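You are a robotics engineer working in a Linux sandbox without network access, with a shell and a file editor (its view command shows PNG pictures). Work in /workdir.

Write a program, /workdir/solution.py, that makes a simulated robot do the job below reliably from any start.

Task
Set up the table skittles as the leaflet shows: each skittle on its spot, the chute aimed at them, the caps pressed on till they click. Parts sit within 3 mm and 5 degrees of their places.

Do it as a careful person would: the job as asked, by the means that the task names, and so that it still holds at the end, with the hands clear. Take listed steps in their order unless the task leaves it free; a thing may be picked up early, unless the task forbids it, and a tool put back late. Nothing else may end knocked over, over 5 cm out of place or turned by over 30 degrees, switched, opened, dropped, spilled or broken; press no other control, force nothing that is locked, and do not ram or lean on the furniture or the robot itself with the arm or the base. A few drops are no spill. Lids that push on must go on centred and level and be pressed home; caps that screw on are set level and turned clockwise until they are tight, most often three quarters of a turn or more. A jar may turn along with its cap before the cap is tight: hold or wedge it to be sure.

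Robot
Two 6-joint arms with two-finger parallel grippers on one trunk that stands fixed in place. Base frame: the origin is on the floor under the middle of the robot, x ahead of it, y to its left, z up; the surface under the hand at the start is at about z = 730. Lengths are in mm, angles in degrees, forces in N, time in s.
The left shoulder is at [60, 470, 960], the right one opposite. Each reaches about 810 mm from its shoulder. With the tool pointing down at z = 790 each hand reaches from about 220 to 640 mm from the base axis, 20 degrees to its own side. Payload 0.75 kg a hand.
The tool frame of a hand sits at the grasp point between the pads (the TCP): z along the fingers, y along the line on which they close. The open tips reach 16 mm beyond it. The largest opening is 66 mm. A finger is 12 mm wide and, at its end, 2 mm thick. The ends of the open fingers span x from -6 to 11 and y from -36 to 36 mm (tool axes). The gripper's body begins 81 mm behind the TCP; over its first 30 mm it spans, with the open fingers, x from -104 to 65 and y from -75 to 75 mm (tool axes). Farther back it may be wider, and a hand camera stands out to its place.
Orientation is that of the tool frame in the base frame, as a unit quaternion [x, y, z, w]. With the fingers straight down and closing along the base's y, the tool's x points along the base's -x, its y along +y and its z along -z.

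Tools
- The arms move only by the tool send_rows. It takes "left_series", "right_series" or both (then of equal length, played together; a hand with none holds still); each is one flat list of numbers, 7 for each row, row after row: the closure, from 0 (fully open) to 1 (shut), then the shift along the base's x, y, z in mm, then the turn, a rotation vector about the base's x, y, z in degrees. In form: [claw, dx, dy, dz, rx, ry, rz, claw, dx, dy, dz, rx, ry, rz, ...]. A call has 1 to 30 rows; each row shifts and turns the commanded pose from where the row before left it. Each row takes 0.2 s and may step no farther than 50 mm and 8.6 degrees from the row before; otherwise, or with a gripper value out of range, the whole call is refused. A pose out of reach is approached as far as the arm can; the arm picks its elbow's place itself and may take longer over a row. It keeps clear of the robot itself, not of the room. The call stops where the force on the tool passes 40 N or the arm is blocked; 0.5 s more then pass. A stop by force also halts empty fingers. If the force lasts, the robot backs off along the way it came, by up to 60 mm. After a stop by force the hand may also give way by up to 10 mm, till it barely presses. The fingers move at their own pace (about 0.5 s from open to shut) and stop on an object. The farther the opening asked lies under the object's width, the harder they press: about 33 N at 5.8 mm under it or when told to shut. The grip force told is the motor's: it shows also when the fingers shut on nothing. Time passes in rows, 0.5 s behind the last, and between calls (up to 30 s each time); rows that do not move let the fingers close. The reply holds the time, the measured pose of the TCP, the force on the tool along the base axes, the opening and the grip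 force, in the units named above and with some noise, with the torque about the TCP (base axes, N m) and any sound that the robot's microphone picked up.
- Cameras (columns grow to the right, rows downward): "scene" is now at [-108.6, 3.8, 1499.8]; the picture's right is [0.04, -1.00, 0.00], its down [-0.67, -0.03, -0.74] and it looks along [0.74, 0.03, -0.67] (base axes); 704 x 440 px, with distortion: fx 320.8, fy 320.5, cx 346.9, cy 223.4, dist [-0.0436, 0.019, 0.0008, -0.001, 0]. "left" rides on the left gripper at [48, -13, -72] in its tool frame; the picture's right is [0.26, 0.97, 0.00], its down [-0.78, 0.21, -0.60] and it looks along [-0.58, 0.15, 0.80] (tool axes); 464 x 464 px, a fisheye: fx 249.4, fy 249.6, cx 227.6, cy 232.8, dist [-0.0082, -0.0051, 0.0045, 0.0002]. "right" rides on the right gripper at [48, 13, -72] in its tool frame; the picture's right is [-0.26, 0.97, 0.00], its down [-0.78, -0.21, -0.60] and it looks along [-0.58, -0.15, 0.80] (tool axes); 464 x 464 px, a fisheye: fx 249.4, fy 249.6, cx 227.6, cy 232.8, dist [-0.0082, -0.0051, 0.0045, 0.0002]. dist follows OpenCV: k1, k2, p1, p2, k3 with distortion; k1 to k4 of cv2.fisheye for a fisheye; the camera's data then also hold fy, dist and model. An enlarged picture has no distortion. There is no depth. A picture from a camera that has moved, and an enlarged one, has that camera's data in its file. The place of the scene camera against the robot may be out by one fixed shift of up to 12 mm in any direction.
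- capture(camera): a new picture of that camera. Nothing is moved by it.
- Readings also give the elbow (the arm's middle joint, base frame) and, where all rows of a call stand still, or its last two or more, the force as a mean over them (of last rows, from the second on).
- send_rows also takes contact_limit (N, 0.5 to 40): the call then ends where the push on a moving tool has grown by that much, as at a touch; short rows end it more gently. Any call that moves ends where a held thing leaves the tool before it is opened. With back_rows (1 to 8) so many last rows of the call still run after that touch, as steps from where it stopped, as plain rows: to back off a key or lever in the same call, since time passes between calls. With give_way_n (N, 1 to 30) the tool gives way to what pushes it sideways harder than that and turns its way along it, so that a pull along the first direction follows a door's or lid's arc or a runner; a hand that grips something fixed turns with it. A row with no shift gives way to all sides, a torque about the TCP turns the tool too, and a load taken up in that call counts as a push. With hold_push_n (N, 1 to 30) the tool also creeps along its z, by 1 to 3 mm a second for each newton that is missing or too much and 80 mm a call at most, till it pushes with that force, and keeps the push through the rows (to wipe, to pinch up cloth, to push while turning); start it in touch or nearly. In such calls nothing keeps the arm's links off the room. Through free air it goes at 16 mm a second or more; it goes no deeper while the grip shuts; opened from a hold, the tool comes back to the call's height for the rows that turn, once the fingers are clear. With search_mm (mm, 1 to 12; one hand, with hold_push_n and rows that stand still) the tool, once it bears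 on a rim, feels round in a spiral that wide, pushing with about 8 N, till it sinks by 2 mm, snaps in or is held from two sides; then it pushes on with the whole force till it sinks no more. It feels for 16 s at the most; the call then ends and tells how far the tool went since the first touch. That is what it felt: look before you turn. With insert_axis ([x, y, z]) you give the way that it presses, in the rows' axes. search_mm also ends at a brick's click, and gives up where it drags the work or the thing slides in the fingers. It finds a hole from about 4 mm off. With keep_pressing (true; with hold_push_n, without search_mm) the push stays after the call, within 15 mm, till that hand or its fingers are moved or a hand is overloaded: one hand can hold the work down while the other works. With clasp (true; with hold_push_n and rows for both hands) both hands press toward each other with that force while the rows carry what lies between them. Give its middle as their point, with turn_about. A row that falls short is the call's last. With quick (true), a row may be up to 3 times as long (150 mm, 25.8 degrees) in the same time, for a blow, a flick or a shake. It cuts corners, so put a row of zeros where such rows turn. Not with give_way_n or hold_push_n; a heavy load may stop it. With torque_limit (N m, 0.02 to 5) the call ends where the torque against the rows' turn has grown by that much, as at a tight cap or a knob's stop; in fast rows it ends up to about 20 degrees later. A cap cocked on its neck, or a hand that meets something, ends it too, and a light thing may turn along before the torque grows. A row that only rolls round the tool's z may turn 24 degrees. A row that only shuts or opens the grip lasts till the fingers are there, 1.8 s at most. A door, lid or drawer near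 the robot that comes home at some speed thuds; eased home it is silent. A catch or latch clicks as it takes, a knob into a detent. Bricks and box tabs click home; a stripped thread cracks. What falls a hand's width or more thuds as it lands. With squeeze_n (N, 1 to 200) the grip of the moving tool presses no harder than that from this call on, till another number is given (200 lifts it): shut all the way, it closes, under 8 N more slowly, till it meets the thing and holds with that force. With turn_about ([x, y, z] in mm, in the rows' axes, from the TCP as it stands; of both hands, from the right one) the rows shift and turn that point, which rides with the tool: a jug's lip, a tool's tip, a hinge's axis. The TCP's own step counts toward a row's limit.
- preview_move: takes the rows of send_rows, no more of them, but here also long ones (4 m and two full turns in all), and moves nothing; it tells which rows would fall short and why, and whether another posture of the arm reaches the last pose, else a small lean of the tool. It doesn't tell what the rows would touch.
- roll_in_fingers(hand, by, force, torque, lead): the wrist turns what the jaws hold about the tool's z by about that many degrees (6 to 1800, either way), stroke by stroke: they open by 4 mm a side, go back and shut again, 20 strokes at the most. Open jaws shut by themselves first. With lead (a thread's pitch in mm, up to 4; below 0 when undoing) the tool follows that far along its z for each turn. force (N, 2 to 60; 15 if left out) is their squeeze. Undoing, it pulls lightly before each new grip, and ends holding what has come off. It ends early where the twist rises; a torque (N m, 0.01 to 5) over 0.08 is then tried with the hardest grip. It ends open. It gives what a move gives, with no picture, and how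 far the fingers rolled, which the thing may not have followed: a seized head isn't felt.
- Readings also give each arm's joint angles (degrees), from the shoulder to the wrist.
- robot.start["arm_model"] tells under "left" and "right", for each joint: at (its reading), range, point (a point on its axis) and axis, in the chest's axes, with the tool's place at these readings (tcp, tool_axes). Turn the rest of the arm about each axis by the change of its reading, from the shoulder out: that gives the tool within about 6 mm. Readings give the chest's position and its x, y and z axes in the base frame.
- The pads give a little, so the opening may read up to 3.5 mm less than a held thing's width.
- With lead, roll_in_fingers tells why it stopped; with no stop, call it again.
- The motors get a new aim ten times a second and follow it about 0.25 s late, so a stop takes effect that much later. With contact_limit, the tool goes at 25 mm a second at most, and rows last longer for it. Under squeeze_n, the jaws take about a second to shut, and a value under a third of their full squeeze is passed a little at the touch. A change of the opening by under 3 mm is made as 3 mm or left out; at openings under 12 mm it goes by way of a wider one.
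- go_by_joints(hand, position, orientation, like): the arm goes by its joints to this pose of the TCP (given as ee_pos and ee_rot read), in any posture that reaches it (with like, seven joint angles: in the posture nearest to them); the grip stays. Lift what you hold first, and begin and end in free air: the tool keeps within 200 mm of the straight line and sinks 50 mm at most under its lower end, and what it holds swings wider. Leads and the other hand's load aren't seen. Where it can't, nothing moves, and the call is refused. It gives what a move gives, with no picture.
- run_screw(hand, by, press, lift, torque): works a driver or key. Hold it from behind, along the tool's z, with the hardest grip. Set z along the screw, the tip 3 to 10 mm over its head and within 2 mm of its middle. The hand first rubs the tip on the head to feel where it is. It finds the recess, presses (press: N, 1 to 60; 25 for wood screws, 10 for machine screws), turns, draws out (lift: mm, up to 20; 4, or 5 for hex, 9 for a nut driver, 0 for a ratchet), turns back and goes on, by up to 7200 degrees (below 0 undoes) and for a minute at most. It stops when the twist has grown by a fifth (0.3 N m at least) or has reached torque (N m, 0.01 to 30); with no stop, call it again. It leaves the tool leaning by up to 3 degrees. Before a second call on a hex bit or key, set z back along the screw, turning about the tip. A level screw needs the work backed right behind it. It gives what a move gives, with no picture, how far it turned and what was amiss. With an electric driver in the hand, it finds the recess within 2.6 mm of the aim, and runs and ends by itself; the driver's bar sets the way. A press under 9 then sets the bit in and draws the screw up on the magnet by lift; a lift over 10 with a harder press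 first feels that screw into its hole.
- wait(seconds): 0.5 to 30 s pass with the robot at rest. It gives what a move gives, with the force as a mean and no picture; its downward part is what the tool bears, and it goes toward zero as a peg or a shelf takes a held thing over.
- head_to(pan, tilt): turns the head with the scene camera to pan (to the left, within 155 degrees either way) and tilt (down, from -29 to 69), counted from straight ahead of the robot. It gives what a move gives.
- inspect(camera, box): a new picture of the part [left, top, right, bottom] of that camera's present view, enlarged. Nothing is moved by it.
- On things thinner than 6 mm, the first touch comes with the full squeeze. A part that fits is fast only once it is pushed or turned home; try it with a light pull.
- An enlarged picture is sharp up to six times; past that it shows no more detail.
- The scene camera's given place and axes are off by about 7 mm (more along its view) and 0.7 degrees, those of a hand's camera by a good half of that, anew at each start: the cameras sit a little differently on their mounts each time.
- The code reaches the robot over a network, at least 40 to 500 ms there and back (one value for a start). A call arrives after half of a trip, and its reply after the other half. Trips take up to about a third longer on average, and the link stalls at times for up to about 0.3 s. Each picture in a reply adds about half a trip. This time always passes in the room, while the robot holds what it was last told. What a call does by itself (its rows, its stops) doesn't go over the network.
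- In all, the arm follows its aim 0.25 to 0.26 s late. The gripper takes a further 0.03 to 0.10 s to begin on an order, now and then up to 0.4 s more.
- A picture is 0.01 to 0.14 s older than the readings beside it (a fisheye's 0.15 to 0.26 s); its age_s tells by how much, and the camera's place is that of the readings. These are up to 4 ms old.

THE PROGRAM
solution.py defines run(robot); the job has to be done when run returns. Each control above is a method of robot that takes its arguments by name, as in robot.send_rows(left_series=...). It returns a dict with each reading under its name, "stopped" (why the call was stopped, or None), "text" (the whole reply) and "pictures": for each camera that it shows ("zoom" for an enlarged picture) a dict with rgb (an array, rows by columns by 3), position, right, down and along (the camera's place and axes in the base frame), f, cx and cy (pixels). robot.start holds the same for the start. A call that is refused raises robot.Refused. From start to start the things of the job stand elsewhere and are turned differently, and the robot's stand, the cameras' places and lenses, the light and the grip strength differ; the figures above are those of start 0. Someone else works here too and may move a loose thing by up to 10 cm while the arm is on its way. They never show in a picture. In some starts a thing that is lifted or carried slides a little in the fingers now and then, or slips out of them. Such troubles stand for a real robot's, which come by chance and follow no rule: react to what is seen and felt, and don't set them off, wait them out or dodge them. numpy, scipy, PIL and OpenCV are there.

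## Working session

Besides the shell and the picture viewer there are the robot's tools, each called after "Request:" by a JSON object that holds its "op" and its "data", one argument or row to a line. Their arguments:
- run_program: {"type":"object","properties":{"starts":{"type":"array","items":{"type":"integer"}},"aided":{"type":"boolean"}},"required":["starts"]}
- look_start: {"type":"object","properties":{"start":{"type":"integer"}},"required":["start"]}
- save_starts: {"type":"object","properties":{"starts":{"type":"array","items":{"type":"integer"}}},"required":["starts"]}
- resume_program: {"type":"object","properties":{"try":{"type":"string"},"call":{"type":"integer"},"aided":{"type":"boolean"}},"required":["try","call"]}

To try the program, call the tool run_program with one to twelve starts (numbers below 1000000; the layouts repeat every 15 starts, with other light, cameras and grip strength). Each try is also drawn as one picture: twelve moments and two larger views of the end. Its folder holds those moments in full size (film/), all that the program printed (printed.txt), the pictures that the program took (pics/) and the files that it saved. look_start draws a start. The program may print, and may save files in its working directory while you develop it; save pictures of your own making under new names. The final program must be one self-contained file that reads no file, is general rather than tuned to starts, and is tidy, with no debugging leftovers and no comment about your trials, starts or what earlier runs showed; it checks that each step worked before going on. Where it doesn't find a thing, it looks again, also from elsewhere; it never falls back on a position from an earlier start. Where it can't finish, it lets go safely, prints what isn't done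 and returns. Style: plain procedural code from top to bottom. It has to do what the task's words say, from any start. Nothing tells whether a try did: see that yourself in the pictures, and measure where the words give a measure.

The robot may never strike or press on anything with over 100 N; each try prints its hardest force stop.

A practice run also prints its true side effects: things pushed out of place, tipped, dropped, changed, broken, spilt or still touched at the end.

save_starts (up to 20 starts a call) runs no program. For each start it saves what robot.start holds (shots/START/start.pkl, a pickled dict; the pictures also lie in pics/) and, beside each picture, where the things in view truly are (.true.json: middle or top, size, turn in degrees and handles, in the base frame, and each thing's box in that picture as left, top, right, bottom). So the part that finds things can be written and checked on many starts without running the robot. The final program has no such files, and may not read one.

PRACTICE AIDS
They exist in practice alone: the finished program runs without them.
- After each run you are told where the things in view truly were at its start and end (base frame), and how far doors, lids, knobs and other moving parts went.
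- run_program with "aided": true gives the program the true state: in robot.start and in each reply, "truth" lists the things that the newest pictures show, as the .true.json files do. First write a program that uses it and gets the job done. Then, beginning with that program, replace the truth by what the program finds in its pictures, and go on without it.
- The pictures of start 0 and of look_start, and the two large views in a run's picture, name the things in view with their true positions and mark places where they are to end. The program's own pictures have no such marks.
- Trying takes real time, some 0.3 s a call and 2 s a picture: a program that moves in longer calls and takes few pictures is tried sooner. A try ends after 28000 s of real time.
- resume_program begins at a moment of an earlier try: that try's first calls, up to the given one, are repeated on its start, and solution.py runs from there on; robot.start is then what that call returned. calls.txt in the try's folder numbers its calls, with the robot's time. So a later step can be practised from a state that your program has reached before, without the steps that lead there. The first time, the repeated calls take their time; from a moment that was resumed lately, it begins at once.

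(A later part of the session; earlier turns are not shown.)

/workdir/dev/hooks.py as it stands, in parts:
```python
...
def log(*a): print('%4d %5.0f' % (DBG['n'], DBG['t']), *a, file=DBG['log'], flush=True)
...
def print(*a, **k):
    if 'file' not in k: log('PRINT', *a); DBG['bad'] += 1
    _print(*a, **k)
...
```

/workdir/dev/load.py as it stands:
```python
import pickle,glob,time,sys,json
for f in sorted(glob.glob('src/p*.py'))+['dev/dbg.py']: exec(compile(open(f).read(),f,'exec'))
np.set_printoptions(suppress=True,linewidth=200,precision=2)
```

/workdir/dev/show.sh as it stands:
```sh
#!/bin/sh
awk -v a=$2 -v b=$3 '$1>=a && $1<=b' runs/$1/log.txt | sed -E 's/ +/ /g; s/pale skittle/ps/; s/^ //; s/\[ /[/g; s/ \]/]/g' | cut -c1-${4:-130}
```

View /workdir/v/see.jpg

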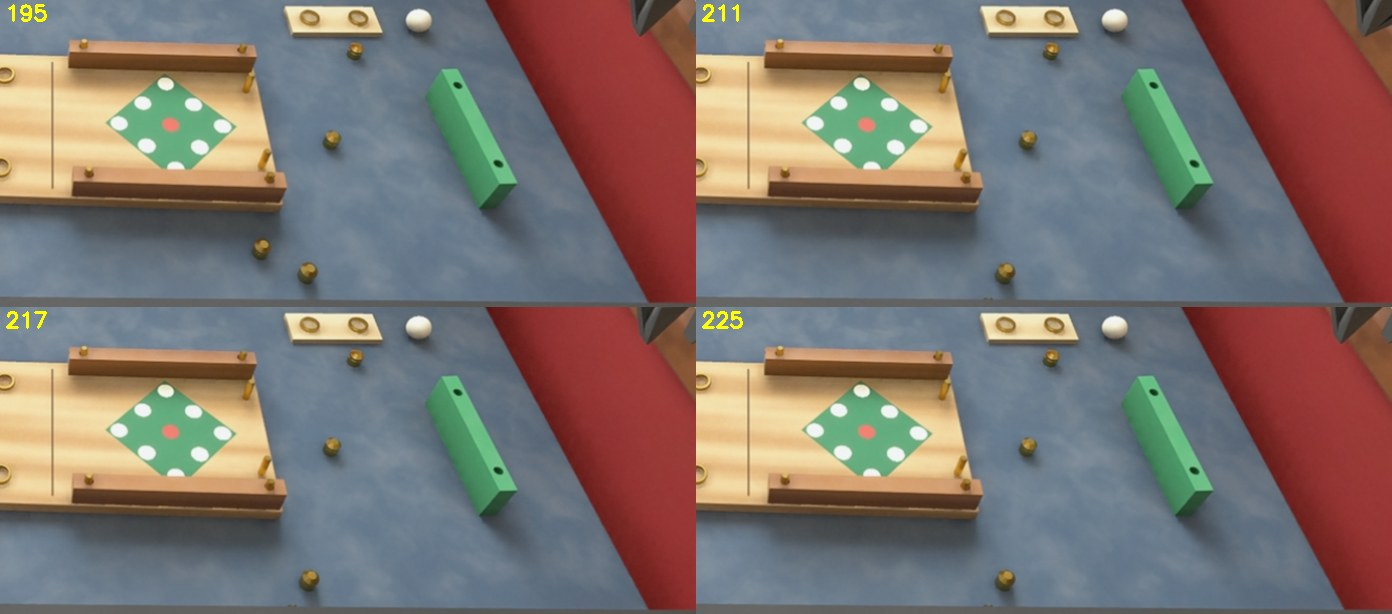

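```bash
cd /workdir; export OMP_NUM_THREADS=1 OPENBLAS_NUM_THREADS=1; dev/show.sh 021_start19 412 445 110 | grep -v "fit cap"; grep -n "does not find" runs/021_start18/log.txt
```

```text
413 972 in hand [1.9 -0.2 -0.] [0.1 0.1 -0.] open 15.0
413 972 PUT q [32. 60. 47. 12. 51. 145.]
415 984 lower 32 miss [0.1 -2.2 -5.] rot 1.5 F [-2.2 -1.7 0.5]
416 984 in hand [1.9 -0.2 -0.] [-0. 0.1 -0.] open 15.0
416 984 fit board share 0.84 sight 0.43 n 199 [0.5 0. 0.7] [-0.2 -0. -0.]
416 984 seen [-1. -1.5 34.2]
417 986 lower 20 miss [0.1 -0.2 1.6] rot 0.2 F [-0.6 -0.9 1.1]
418 986 in hand [1.9 -0.1 -0.] [0.1 -0.1 -0.] open 15.0
418 986 fit board share 0.76 sight 0.40 n 170 [0.4 0. 0.5] [-0.2 -0.1 -0.1]
418 986 seen [-0.2 1.2 21.6]
419 988 lower 10 miss [0.5 0.5 -0.1] rot 0.2 F [-1. 0.1 2.1]
420 990 lower 13 miss [1.5 1.7 6.5] rot 0.6 F [-6.9 -6.1 8.1]
420 990 sink [2.4 9.6]
421 990 in hand [1.9 -0.1 -0.1] [-0.1 0.1 -0.] open 15.0
421 990 fit board share 0.73 sight 0.35 n 139 [0.6 -0. 0.6] [-0.2 -0.1 -0.1]
421 990 seen [1.1 2.9 9.7]
422 991 lower 10 miss [-0.6 0.1 -4.1] rot 0.4 F [-4.3 -3.6 0.3]
423 993 lower 13 miss [1.5 2.2 6.7] rot 0.7 F [0.3 -0.6 6.]
423 993 sink [2.9 9.8]
424 993 in hand [1.9 -0.1 -0.] [-0. 0. -0.] open 15.0
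424 993 fit board share 0.73 sight 0.34 n 139 [0.6 0.3 0.9] [-0.2 -0.1 -0.1]
424 993 seen [1.1 3.3 9.6]
425 995 lower 10 miss [-1.5 0.1 -5.8] rot 0.6 F [3.1 2.3 0.5]
426 997 lower 13 miss [1.9 2.5 6.6] rot 0.6 F [1.8 0.9 3.2]
427 998 lower 0 miss [2.4 2.8 8.6] rot 0.8 F [0.3 0.7 7.4]
427 998 sink [4. 9.7]
428 998 in hand [2. -0.1 -0.1] [-0.1 0. -0.] open 15.0
428 998 fit board share 0.71 sight 0.35 n 136 [0.6 -0.1 0.7] [-0.2 -0.1 -0.1]
428 998 seen [1.5 3.9 9.7]
429 1000 lower 10 miss [0.7 1.5 -0.9] rot 0.4 F [2.4 2.3 0.8]
430 1002 lower 13 miss [0.5 0.6 6.6] rot 0.5 F [-2.4 -1.5 7.2]
430 1002 sink [0.9 9.7]
431 1002 in hand [2. -0.1 -0.1] [-0. 0.1 -0.] open 15.0
431 1002 fit board share 0.72 sight 0.35 n 138 [0.7 0.3 0.7] [-0.2 -0.1 -0.1]
431 1002 seen [1.3 1.1 9.7]
432 1004 lower 10 miss [1. -0.8 0.7] rot 0.4 F [-5.2 -4. 0.7]
433 1006 lower 13 miss [1.6 0.1 6.5] rot 0.7 F [2.2 1.6 7.6]
433 1006 sink [1.8 9.6]
434 1006 in hand [2.1 -0. -0.1] [0. -0.1 -0.] open 15.0
434 1006 fit board share 0.72 sight 0.34 n 127 [0.5 0.2 0.5] [-0.2 -0.1 -0.1]
434 1006 seen [2.7 2.5 9.8]
435 1007 lower 10 miss [-2.3 -2.3 -2.9] rot 0.5 F [-2.9 -1.7 0.]
436 1009 lower 13 miss [1.7 0.2 6.8] rot 0.4 F [-2.2 -2.5 3.]
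437 1010 lower 0 miss [1.9 0.5 8.7] rot 0.6 F [-4.3 -2.8 4.5]
438 1011 lower 0 miss [2.1 0.7 10.7] rot 0.7 F [-5.7 -4.5 5.7]
438 1011 sink [2.4 9.8]
439 1011 in hand [2.1 -0.1 -0.1] [-0.1 0.1 -0.] open 15.0
439 1011 fit board share 0.72 sight 0.35 n 138 [0.5 -0. 0.6] [-0.2 -0.1 -0.1]
439 1011 seen [1.5 4. 9.6]
440 1013 lower 10 miss [1.4 0.2 -5.] rot 0.2 F [4.3 2.2 -0.5]
441 1015 lower 13 miss [2.5 1.4 6.5] rot 0.7 F [1.6 -0.1 4.3]
442 1016 lower 0 miss [3. 1.6 8.4] rot 1.0 F [2.7 0.8 8.6]
442 1016 sink [3.7 9.5]
443 1016 in hand [2. -0.1 -0.1] [-0. -0.1 -0.] open 15.0
443 1016 fit board share 0.73 sight 0.34 n 138 [0.7 0. 0.6] [-0.2 -0.1 -0.1]
443 1016 seen [0.6 3.7 9.5]
444 1018 lower 10 miss [0.9 -0.2 -0.5] rot 0.2 F [-1.1 -0.4 -0.7]
445 1019 lower 13 miss [2.2 0. 8.] rot 0.8 F [1. 1. 1.]
916: 429   845 PRINT the cap does not find its pins
```

```bash
cd /workdir; export OMP_NUM_THREADS=1 OPENBLAS_NUM_THREADS=1; for a in "19 417 488" "19 510 541" "18 350 429"; do set -- $a; dev/show.sh 021_start$1 $2 $3 110 | grep seen | awk '{printf "%s:%s %s %s ", $1,$4,$5,$6}'; echo; echo; done; python dev/see.py 021_start19 5 170,150,290,270 416 418 421 431 434 439
```

```text
418:[-0.2 1.2 21.6] 421:[1.1 2.9 9.7] 424:[1.1 3.3 9.6] 428:[1.5 3.9 9.7] 431:[1.3 1.1 9.7] 434:[2.7 2.5 9.8] 439:[1.5 4. 9.6] 443:[0.6 3.7 9.5] 449:[0.7 0.8 8.1] 455:[0.1 -0.2 4.2] 459:[5.3 3.6 10.] 465:[2.6 0.3 9.8] 469:[4.8 1.7 9.8] 475:[5.3 4.2 9.9] 478:[4. 4.3 9.5] 482:[1.2 4.1 9.6] 488:[1.4 6. 9.7] 

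516:[-1.2 0.3 35.5] 518:[-1.7 1.3 16.7] 521:[0.9 2.6 9.8] 527:[2.3 4.1 9.4] 532:[-0.2 0. 3.8] 537:[0.7 0.5 1.6] 

350:[-1. -0.8 16.2] 353:[1.2 1.3 9.2] 356:[2.9 3.6 9.4] 362:[1.1 1.6 4.] 364:[2.1 3.2 5.8] 370:[2. 2.9 5.9] 376:[3. 3.4 7.8] 382:[2.3 3.3 7.] 388:[2. 4.2 9.1] 394:[0.2 1.7 10.7] 400:[1. 0. 11.2] 406:[3.9 -0.9 11.1] 411:[5.7 0.6 10.7] 416:[5.3 2.3 10.1] 421:[3.3 4.8 8.2] 426:[2. 3.6 6.5] 429:[2. 3.5 6.2] 
```

View /workdir/v/see.jpg

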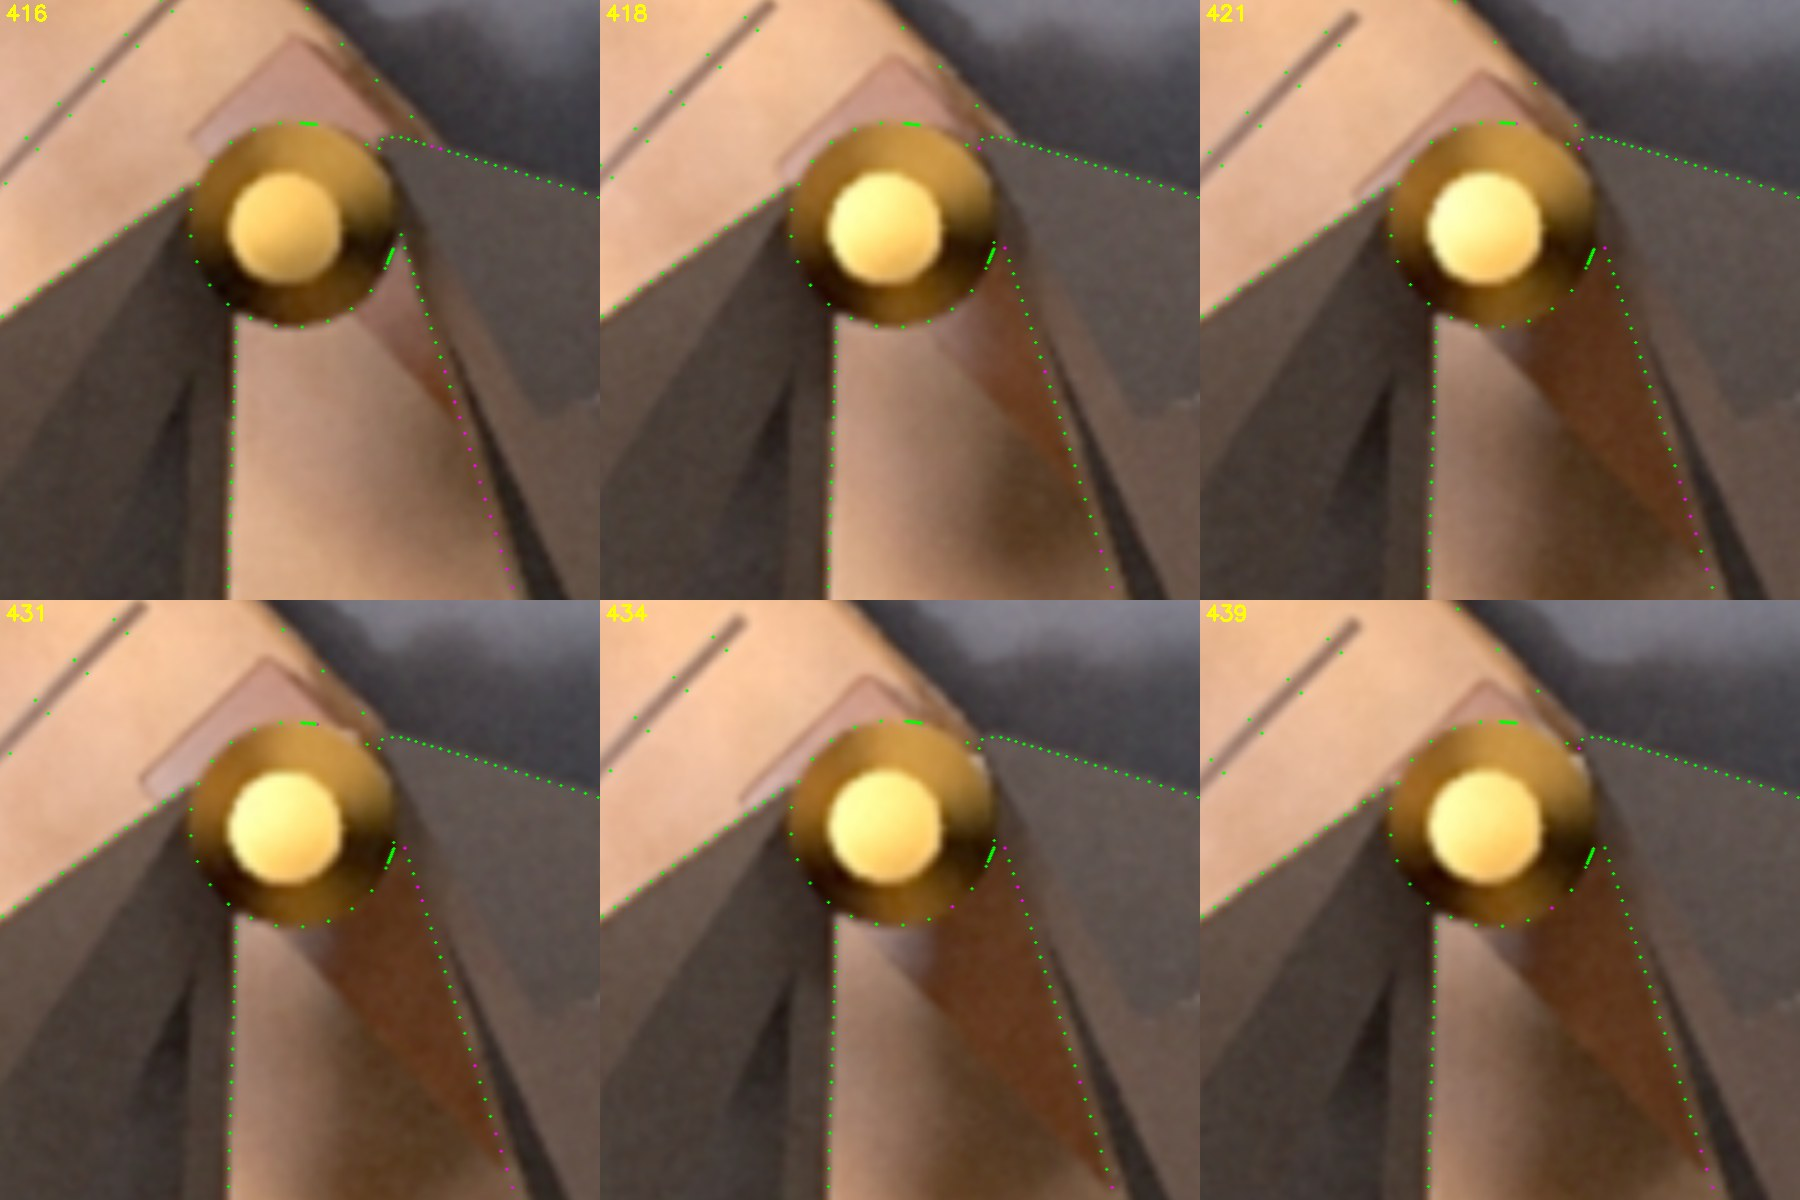

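```bash
cd /workdir; export OMP_NUM_THREADS=1 OPENBLAS_NUM_THREADS=1; cat > dev/t50.py <<'E'
import re,glob,sys,numpy as np
np.set_printoptions(suppress=True,precision=1,linewidth=200)
num=lambda s:np.array(re.findall(r'-?\d+\.?\d*',s),float)
S={}
for f in sorted(glob.glob('runs/'+sys.argv[1]+'*/log.txt')):
    L=open(f).read().split('\n'); q=None; phase=None; prev=None
    for i,l in enumerate(L):
        if 'PICK' in l: q=num(l.split(' q ')[1].split(']')[0]); phase='pick'; kind=l.split()[3]; k=0; prev=None
        elif 'PUT q' in l: q=num(l.split(' q ')[1]); phase='put'; k=0; prev=None
        elif ' SET' in l or 'POKE' in l or 'LOOKAR' in l or 'SURVEY' in l: phase=None
        m=re.search(r'lower (\d+) miss \[(.*?)\] rot (\S+) F \[(.*?)\]',l)
        if m and phase:
            h=int(m[1]); e=num(m[2]); F=num(m[4]); k+=1; a=q[0]*np.pi/180
            contact='sink' in L[i+1] or 'lower 0' in L[i+1] or h==0
            e=np.array([e[0]*np.cos(a)+e[1]*np.sin(a),-e[0]*np.sin(a)+e[1]*np.cos(a),e[2]])
            key=(phase,'far' if q[2]<60 else 'near','first' if k==1 else ('touch' if contact else 'air'),'h%d'%(0 if h==0 else 10 if h<=13 else 20 if h<27 else 30) if k>1 else '', 'after touch' if prev else '')
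            S.setdefault(key,[]).append(e); prev=contact
for k in sorted(S):
    a=np.array(S[k]); 
    if len(a)>8: print(*k,len(a),'mean',a.mean(0),'sd',a.std(0))
E
python dev/t50.py 02
```

```text
pick far air h10  101 mean [-0.7 -0.2 -1.6] sd [1.3 1.  2.8]
pick far air h20  164 mean [-0.8  0.  -1.2] sd [1.2 0.8 2.3]
pick far air h30  43 mean [-0.1 -0.2  0.5] sd [1.2 0.8 2.2]
pick far first   112 mean [-1.7  0.1 -4.8] sd [1.  0.8 2.1]
pick near air h10  138 mean [-0.1  0.2  1.3] sd [1.4 0.7 3.1]
pick near air h20  433 mean [-0.5  0.1 -0.2] sd [1.  0.6 1.4]
pick near air h30  11 mean [-0.9 -0.3 -0.9] sd [1.1 0.5 1.2]
pick near first   242 mean [-0.3 -0.  -1.4] sd [0.9 0.7 1.3]
put far air h10  47 mean [-0.9  0.1 -2.3] sd [0.9 0.8 2.8]
put far air h10 after touch 87 mean [-0.3 -0.1 -1.8] sd [1.2 0.9 4.5]
put far air h20  90 mean [-0.3  0.1 -0.7] sd [1.2 0.8 3.1]
put far first   102 mean [-0.6 -0.2 -3.4] sd [1.3 1.3 4.1]
put far touch h0 after touch 311 mean [ 1.2 -0.2  7.7] sd [1.1 0.9 3.2]
put far touch h10  174 mean [ 0.6 -0.1  4.2] sd [1.1 0.9 3.5]
put far touch h10 after touch 138 mean [ 0.1 -0.4  1.6] sd [0.9 0.9 2.2]
put far touch h20 after touch 32 mean [-0.2 -0.4  2.3] sd [0.9 0.9 3.4]
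put near air h10  51 mean [-0.5  0.2 -0.5] sd [0.9 0.7 1.4]
put near air h10 after touch 111 mean [-0.3 -0.  -1. ] sd [1.1 0.8 2.2]
put near air h20  114 mean [-0.1 -0.1  0.2] sd [0.8 0.7 1.3]
put near first   127 mean [ 0.3 -0.1  0.6] sd [1.3 1.  3.1]
put near touch h0 after touch 76 mean [ 0.6 -0.4  4.6] sd [1.  0.7 2.4]
put near touch h10  224 mean [ 0.8 -0.   3.6] sd [1.  0.7 3. ]
put near touch h10 after touch 176 mean [-0.1 -0.   0.6] sd [0.9 0.8 1.3]
put near touch h20 after touch 41 mean [-0.1 -0.2  0.9] sd [0.6 0.9 1.4]
```

```bash
cd /workdir; export OMP_NUM_THREADS=1 OPENBLAS_NUM_THREADS=1; cat > dev/t51.py <<'E'
import re,glob,sys,numpy as np
np.set_printoptions(suppress=True,precision=1,linewidth=200)
num=lambda s:np.array(re.findall(r'-?\d+\.?\d*',s),float)
N=[];E=[]
for f in sorted(glob.glob('runs/'+sys.argv[1]+'*/log.txt')):
    cur=None
    for l in open(f):
        if 'PICK' in l: kind='skittle' in l; hold=num(l.split('hold')[1].split(']')[0]); cur=None
        if 'PUT q' in l and kind: cur=dict(n=int(l.split()[0]),sinks=[],hand=[],F=[],rel=None,seen=None,fit=None)
        if not cur: continue
        if ' sink' in l: cur['sinks'].append(num(l.split('sink')[1])); cur['F'].append(lastF)
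        if ' lower' in l: lastF=num(l.split(' F ')[1])[2]
        if 'in hand' in l: cur['hand'].append(num(l.split('hand')[1])[:6])
        if ' seen' in l and 'PRINT' not in l: cur['seen']=num(l.split('seen')[1])
        if 'fit' in l and 'skittle' in l: cur['fit']=num(l.split('share')[1])
        if 'PLACED' in l or 'not sit' in l:
            ok='PLACED' in l; e=np.hypot(*cur['fit'][3:5]); N.append(len(cur['sinks'])); E.append(e)
            if not ok or len(cur['sinks'])>6: print(f[9:-8],cur['n'],'ok ' if ok else 'BAD','z%.0f'%hold[2],len(cur['sinks']),'Fmax',max(cur['F']),'hand',cur['hand'][0],cur['hand'][-1],'seen',cur['seen'][:2],'end',cur['fit'][3:5],'sh',cur['fit'][0])
            cur=None
print(len(N),np.bincount(N),np.percentile(E,[50,75,90,95]))
E
python dev/t51.py 02 | sed 's/  */ /g'
```

```text
start4 542 BAD z70 7 Fmax 12.3 hand [ 0.7 0.9 -6.2 0.8 0.5 0.2] [-0.6 -0.3 -6.7 0. 0.9 -0. ] seen [0. 1.2] end [ 1.2 -2.2] sh 0.51
start4 621 BAD z65 4 Fmax 3.0 hand [-0.3 -0.3 -0.7 0. 15.1 -0.1] [-0.4 -0.3 -0.8 -0. 15.3 -0.1] seen [1.3 1.2] end [-0.8 0.9] sh 0.1
start4 653 BAD z69 9 Fmax 7.0 hand [ 0.4 -0.2 -1.1 -0.1 0.5 -0.1] [ 2.1 0.7 -6.2 0.4 -5.3 0.2] seen [-1.5 2.3] end [-3.1 0.7] sh 0.81
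start5 541 BAD z70 7 Fmax 8.2 hand [-1.1 -0.1 0.3 0. 0.1 -0. ] [-1. -0.2 -4.1 -1.2 -2.4 -0.1] seen [-2.4 0.4] end [-2.5 1.4] sh 0.82
start5 597 BAD z69 6 Fmax 5.0 hand [ 0.8 0. -2.2 -0. -0.3 0. ] [ 0.3 0.2 -2.6 0.1 0.1 0.1] seen [-0.4 -2. ] end [-1. -2.9] sh 0.99
start5 682 ok z70 10 Fmax 9.8 hand [-0.7 -0.2 -2. 0. -0.3 -0. ] [-2.4 0.3 -2.6 0.2 0.4 0. ] seen [-0.7 -2.1] end [-0.8 -1.4] sh 0.81
start5 745 BAD z69 11 Fmax 5.8 hand [-0.6 -0. -1.4 0. 0.1 0. ] [-1.4 0.4 -1.9 0.3 0.6 0.1] seen [-1.1 -2.1] end [-1.8 -1.7] sh 0.94
start5 808 BAD z70 7 Fmax 7.9 hand [-0.1 -0.1 -0.6 -0.1 -0.1 -0. ] [-1.2 0.4 -1. 1. -0.1 0.1] seen [-0.5 -2.5] end [-0.8 -1.9] sh 0.81
start5 863 ok z70 8 Fmax 7.1 hand [-0.9 -0.1 -1.4 0.1 0.1 0. ] [-1.7 0. -4.1 -1.2 -2.8 -0.1] seen [-2. -0.6] end [-1.7 0.2] sh 0.8
start8 431 ok z67 8 Fmax 6.6 hand [-2.1 0. -2.5 0.1 0.8 0. ] [-2.2 -0.1 -2.5 -0.1 2. -0.1] seen [1.3 0.1] end [-1.6 1. ] sh 0.8
start11 489 BAD z65 9 Fmax 5.7 hand [ 1.6 0.3 1.5 0.6 -1.3 0.5] [ 1.7 0.1 1.6 0.8 -1.6 0.6] seen [-0.6 1.2] end [3. 1.] sh 0.78
start12 1007 BAD z67 6 Fmax 4.3 hand [ 1.7 0.1 -0.4 0.2 -0.2 0.1] [ 1.7 0.7 -0.2 0.1 -1.5 0.2] seen [-1.9 0.5] end [-2. 0.7] sh 0.78
start13 474 BAD z70 6 Fmax 8.7 hand [-1.6 -0.2 -1.4 -0.6 -0. -0.1] [-2.3 -0.4 -1.6 -1.4 -0. -0.1] seen [-0.7 -1.2] end [-1.9 -0.8] sh 0.9
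start13 843 ok z70 7 Fmax 7.0 hand [-1. -0.1 -1.3 0.5 0.5 0. ] [-1.2 -0.2 -1.3 -0.9 2.3 -0.1] seen [ 0.8 -1.1] end [ 1.2 -1.1] sh 0.79
start13 892 ok z70 8 Fmax 6.1 hand [-0.2 -0.4 -1.6 -0.1 -0.4 -0. ] [-0.3 -0.3 -1.7 0.2 0.4 -0. ] seen [ 1. -1.8] end [ 0.8 -1.5] sh 0.94
start18 970 BAD z70 4 Fmax 3.6 hand [ 1.1 -0.3 0.1 -0.1 -0.9 -0. ] [-0.8 -1.4 2.8 -4. 1.9 -0.4] seen [0.8 0. ] end [-0.3 2. ] sh 0.79
start18 998 BAD z71 6 Fmax 4.7 hand [ 1.3 -0.2 -1.1 -1.1 0.2 0. ] [ 0. 0.2 5.6 0.2 -3.2 0. ] seen [0.6 1. ] end [ 3.8 -0.7] sh 0.71
start18 1153 BAD z70 10 Fmax 9.6 hand [ 0.4 -0.3 -0.8 0.1 -0.2 -0. ] [ 1.7 0.3 -5.7 -0.8 2.7 -0. ] seen [0.9 0.1] end [-3.5 0.4] sh 0.92
88 [ 0 34 14 6 10 5 7 4 3 2 2 1] [1.1 1.6 2.1 3. ]
```

```bash
cd /workdir; export OMP_NUM_THREADS=1 OPENBLAS_NUM_THREADS=1; cat > dev/t52.py <<'E'
import re,glob,sys,numpy as np
num=lambda s:np.array(re.findall(r'-?\d+\.?\d*',s),float)
for f in sorted(glob.glob('runs/'+sys.argv[1]+'*/log.txt')):
    cur=None
    for l in open(f):
        if 'PICK' in l: kind=l.split()[3]; cur=None
        if 'PUT q' in l and kind in sys.argv[2].split(','): cur=[]; n=l.split()[0]; q=num(l.split(' q ')[1])
        if cur is None: continue
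        if ' seen' in l and 'PRINT' not in l: cur.append(num(l.split('seen')[1]))
        if 'PLACED' in l or 'PRINT' in l or 'POKE' in l:
            if len(cur)>int(sys.argv[3]): print(f[9:-8],n,kind,q[:3],l.split()[2],len(cur),' | '.join('%.1f %.1f %.0f'%tuple(c) for c in cur[2:16]))
            cur=None
E
python dev/t52.py 02 rail,chute,back 6; python dev/t52.py 02 cap 5
```

```text
start3 88 rail [ 29.  33. 105.] PLACED 13 2.1 1.9 41 | 2.9 1.4 41 | 2.0 -0.7 41 | 4.1 -0.4 41 | 2.2 2.9 42 | 1.7 3.3 40 | -0.1 1.2 39 | -0.7 -0.8 32 | -0.7 0.6 18 | -0.3 1.2 4 | -0.3 2.0 2
start3 371 chute [-36.  62.  40.] PRINT 17 1.1 -2.9 32 | -0.4 -0.2 28 | -1.4 -3.8 27 | 2.5 -3.1 32 | 1.2 -1.3 30 | 1.0 0.7 29 | -1.5 -0.9 30 | -0.8 -3.2 31 | -0.5 -4.8 30 | 1.3 -3.7 29 | 3.3 -3.5 30 | 3.2 -1.8 30 | 3.1 -0.1 31 | 3.4 2.8 31
start4 88 rail [39. 39. 88.] PRINT 17 0.7 1.2 37 | 1.0 1.4 38 | 0.7 1.2 37 | 2.9 1.0 38 | 3.3 3.3 38 | 0.6 3.8 38 | -1.5 2.7 39 | -1.3 2.4 39 | 1.6 0.0 38 | 3.1 0.2 39 | 4.0 1.1 38 | 4.7 2.4 38 | 3.2 3.9 38 | 2.1 6.6 38
start5 451 back [-45.  44.  74.] PLACED 9 1.5 -1.7 29 | 1.5 -0.2 29 | 2.2 -2.4 29 | 3.1 -2.2 29 | 0.9 0.7 22 | 0.5 0.7 9 | -0.5 1.0 -1
start7 94 rail [ 30.  30. 107.] PLACED 8 0.4 1.6 39 | 1.2 1.4 39 | -0.1 -0.9 33 | -0.4 -1.0 19 | -0.2 -1.3 2 | -0.5 -1.3 -1
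start7 350 chute [-42.  56.  50.] PLACED 10 1.6 -3.6 28 | 2.2 -1.2 27 | 1.0 -0.6 24 | 2.1 -1.1 26 | 3.7 -0.9 29 | 1.0 -0.7 24 | 1.0 -0.2 8 | 0.8 -0.5 1
start8 87 rail [ 26.  25. 117.] PLACED 8 1.8 0.8 40 | 2.2 3.2 40 | 0.6 0.5 33 | 0.0 0.3 19 | 0.6 0.6 5 | 0.2 1.3 1
start11 84 rail [31. 35. 98.] PLACED 7 1.8 0.8 39 | 0.4 0.5 34 | 0.6 1.1 20 | 0.5 1.1 4 | -0.3 0.6 -0
start12 143 rail [30. 45. 76.] PLACED 14 -1.3 -1.9 33 | 2.5 0.2 40 | 2.4 0.2 39 | 3.3 0.2 40 | 2.1 2.2 40 | 0.3 3.2 39 | 0.3 1.4 39 | 0.9 -0.7 38 | -0.6 -1.3 32 | 0.9 -0.6 18 | 0.7 -1.0 2 | 0.8 -0.7 -1
start12 783 chute [-47.  55.  54.] PLACED 7 -3.0 1.2 22 | 0.2 0.3 22 | 0.8 -0.8 9 | 1.8 -0.1 4 | -0.5 -0.7 1
start14 88 rail [ 31.  34. 101.] PLACED 7 1.0 1.3 33 | 1.3 2.4 18 | 1.3 2.5 4 | 1.4 2.9 2 | 1.1 2.4 2
start14 343 chute [-35.  57.  50.] PLACED 7 2.7 2.3 28 | 0.1 1.0 20 | -0.5 0.4 22 | 0.0 0.6 6 | 1.5 -0.8 0
start18 85 rail [ 32.  34. 100.] PLACED 12 1.7 0.2 37 | 2.0 0.6 38 | 0.4 1.5 38 | 2.0 0.5 38 | 2.0 3.7 37 | 1.5 3.4 37 | -0.5 2.3 38 | -1.2 0.2 33 | 0.1 0.1 17 | 0.4 0.3 1
start18 197 rail [22. 64. 39.] PRINT 7 1.2 1.4 39 | 3.5 1.2 39 | 0.1 0.0 37 | 0.3 0.2 34 | 0.2 0.1 27
start18 299 rail [21. 66. 38.] PLACED 7 -1.1 -0.4 29 | 0.6 0.6 21 | 1.1 1.4 10 | 0.7 1.7 6 | 0.5 1.6 2
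start9 85 rail [40. 45. 79.] PRINT 17 0.4 1.3 38 | 0.8 1.6 38 | -0.4 0.9 38 | 1.3 1.5 39 | 2.0 1.7 39 | -0.3 4.9 38 | -1.6 3.3 38 | -0.5 1.9 38 | 1.5 -0.0 39 | 2.5 -0.1 38 | 4.1 0.7 38 | 4.4 2.6 38 | 2.9 4.8 39 | 1.6 6.2 38
start9 179 rail [ 26.  35. 101.] PLACED 14 0.4 1.7 39 | 0.9 2.3 39 | 0.3 1.8 39 | 1.3 2.0 39 | 1.9 3.6 39 | -1.5 3.5 39 | -1.0 3.6 39 | -2.5 1.6 39 | -0.5 -0.7 34 | -0.5 -0.5 18 | 0.3 -0.4 4 | -0.7 -0.6 -1
start4 341 cap [44. 44. 74.] POKE 13 0.5 3.2 10 | 0.8 1.0 8 | 0.8 0.5 8 | 3.2 2.6 10 | 3.9 3.0 10 | 1.0 4.3 10 | -0.5 3.3 10 | -1.6 2.1 9 | 0.3 -0.1 4 | 0.3 0.2 5 | 0.3 0.0 1
start5 184 cap [57. 64. 43.] PRINT 17 1.9 3.3 10 | 0.8 0.7 8 | 3.1 3.9 10 | 2.1 2.1 8 | 4.9 3.7 9 | 2.1 4.1 8 | 0.8 2.1 8 | -0.0 1.9 9 | 1.0 0.3 8 | 3.4 -0.2 9 | 4.7 0.5 9 | 5.7 1.5 9 | 4.3 4.5 9 | 2.6 5.9 9
start5 299 cap [-49.  42.  83.] POKE 9 1.5 -4.3 9 | 0.3 -1.1 8 | 1.5 -5.1 10 | 3.0 -3.8 9 | 2.6 -2.5 9 | -0.2 -0.6 2 | 0.1 -0.8 0
start7 194 cap [34. 59. 46.] POKE 6 -1.3 2.1 9 | 1.5 3.7 9 | 0.1 0.7 3 | 0.3 0.7 1
start8 177 cap [29. 56. 51.] POKE 6 0.6 1.3 10 | 2.8 1.9 11 | 0.1 0.6 4 | -0.1 0.5 2
start11 302 cap [ 24.  29. 103.] POKE 6 0.7 0.0 8 | 1.2 0.5 8 | -0.1 -0.5 4 | 0.4 -0.8 1
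start14 173 cap [32. 62. 42.] POKE 6 -0.7 3.4 10 | 0.5 3.7 10 | 0.5 0.2 4 | 1.0 0.5 1
start14 258 cap [43. 45. 72.] POKE 6 -1.5 2.7 10 | 0.1 0.6 8 | -0.5 0.0 4 | -0.1 0.1 1
start18 344 cap [32. 64. 38.] PRINT 18 1.2 1.3 9 | 2.9 3.6 9 | 1.1 1.6 4 | 2.1 3.2 6 | 2.0 2.9 6 | 3.0 3.4 8 | 2.3 3.3 7 | 2.0 4.2 9 | 0.2 1.7 11 | 1.0 0.0 11 | 3.9 -0.9 11 | 5.7 0.6 11 | 5.3 2.3 10 | 3.3 4.8 8
start18 491 cap [23. 52. 58.] POKE 7 2.3 0.9 9 | 2.3 0.2 9 | 0.2 0.5 4 | 0.8 0.4 5 | 0.5 0.4 1
start18 540 cap [40. 41. 82.] POKE 11 0.5 1.5 10 | 2.1 3.6 10 | 0.4 1.4 10 | 3.2 2.2 10 | 3.8 3.1 10 | 1.2 3.8 10 | -1.3 4.8 10 | -0.3 0.4 2 | 0.3 0.6 2
start19 413 cap [32. 60. 47.] PRINT 18 1.1 2.9 10 | 1.1 3.3 10 | 1.5 3.9 10 | 1.3 1.1 10 | 2.7 2.5 10 | 1.5 4.0 10 | 0.6 3.7 10 | 0.7 0.8 8 | 0.1 -0.2 4 | 5.3 3.6 10 | 2.6 0.3 10 | 4.8 1.7 10 | 5.3 4.2 10 | 4.0 4.3 10
start19 513 cap [33. 60. 46.] POKE 6 0.9 2.6 10 | 2.3 4.1 9 | -0.2 0.0 4 | 0.7 0.5 2
start19 574 cap [25. 54. 54.] POKE 6 2.5 1.9 11 | 0.1 -1.3 9 | -0.2 -1.3 3 | -0.0 -1.4 2
start9 458 cap [38. 61. 46.] POKE 7 1.5 3.5 11 | 1.4 2.2 4 | 0.5 3.2 4 | 0.7 3.2 4 | 0.5 3.0 4
start9 509 cap [30. 54. 61.] PRINT 17 3.3 -1.4 13 | 5.0 0.2 13 | 0.2 1.2 11 | 4.7 0.6 13 | 5.0 1.3 13 | 3.4 3.3 12 | -0.2 1.5 11 | 1.3 -0.6 13 | 3.9 -0.9 13 | 5.2 -2.7 13 | 6.1 -0.9 13 | 5.9 2.1 12 | 5.6 3.4 13 | 3.8 3.7 12
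```

```bash
cd /workdir; wc -l src/*.py; cat build.sh
```

```text
   92 src/p1_math.py
  295 src/p2_shapes.py
  199 src/p3_vision.py
  171 src/p4_arm.py
  219 src/p5_find.py
  212 src/p6_plan.py
  178 src/p7_survey.py
  316 src/p8_skills.py
   99 src/p9_main.py
 1781 total
#!/bin/sh
cd /workdir && cat src/p[1-9]_*.py > solution.py && if [ -n "$1" ]; then cat dev/hooks.py >> solution.py; fi; if [ -n "$2" ]; then cat $2 >> solution.py; fi; python -m py_compile solution.py && wc -l solution.py
```

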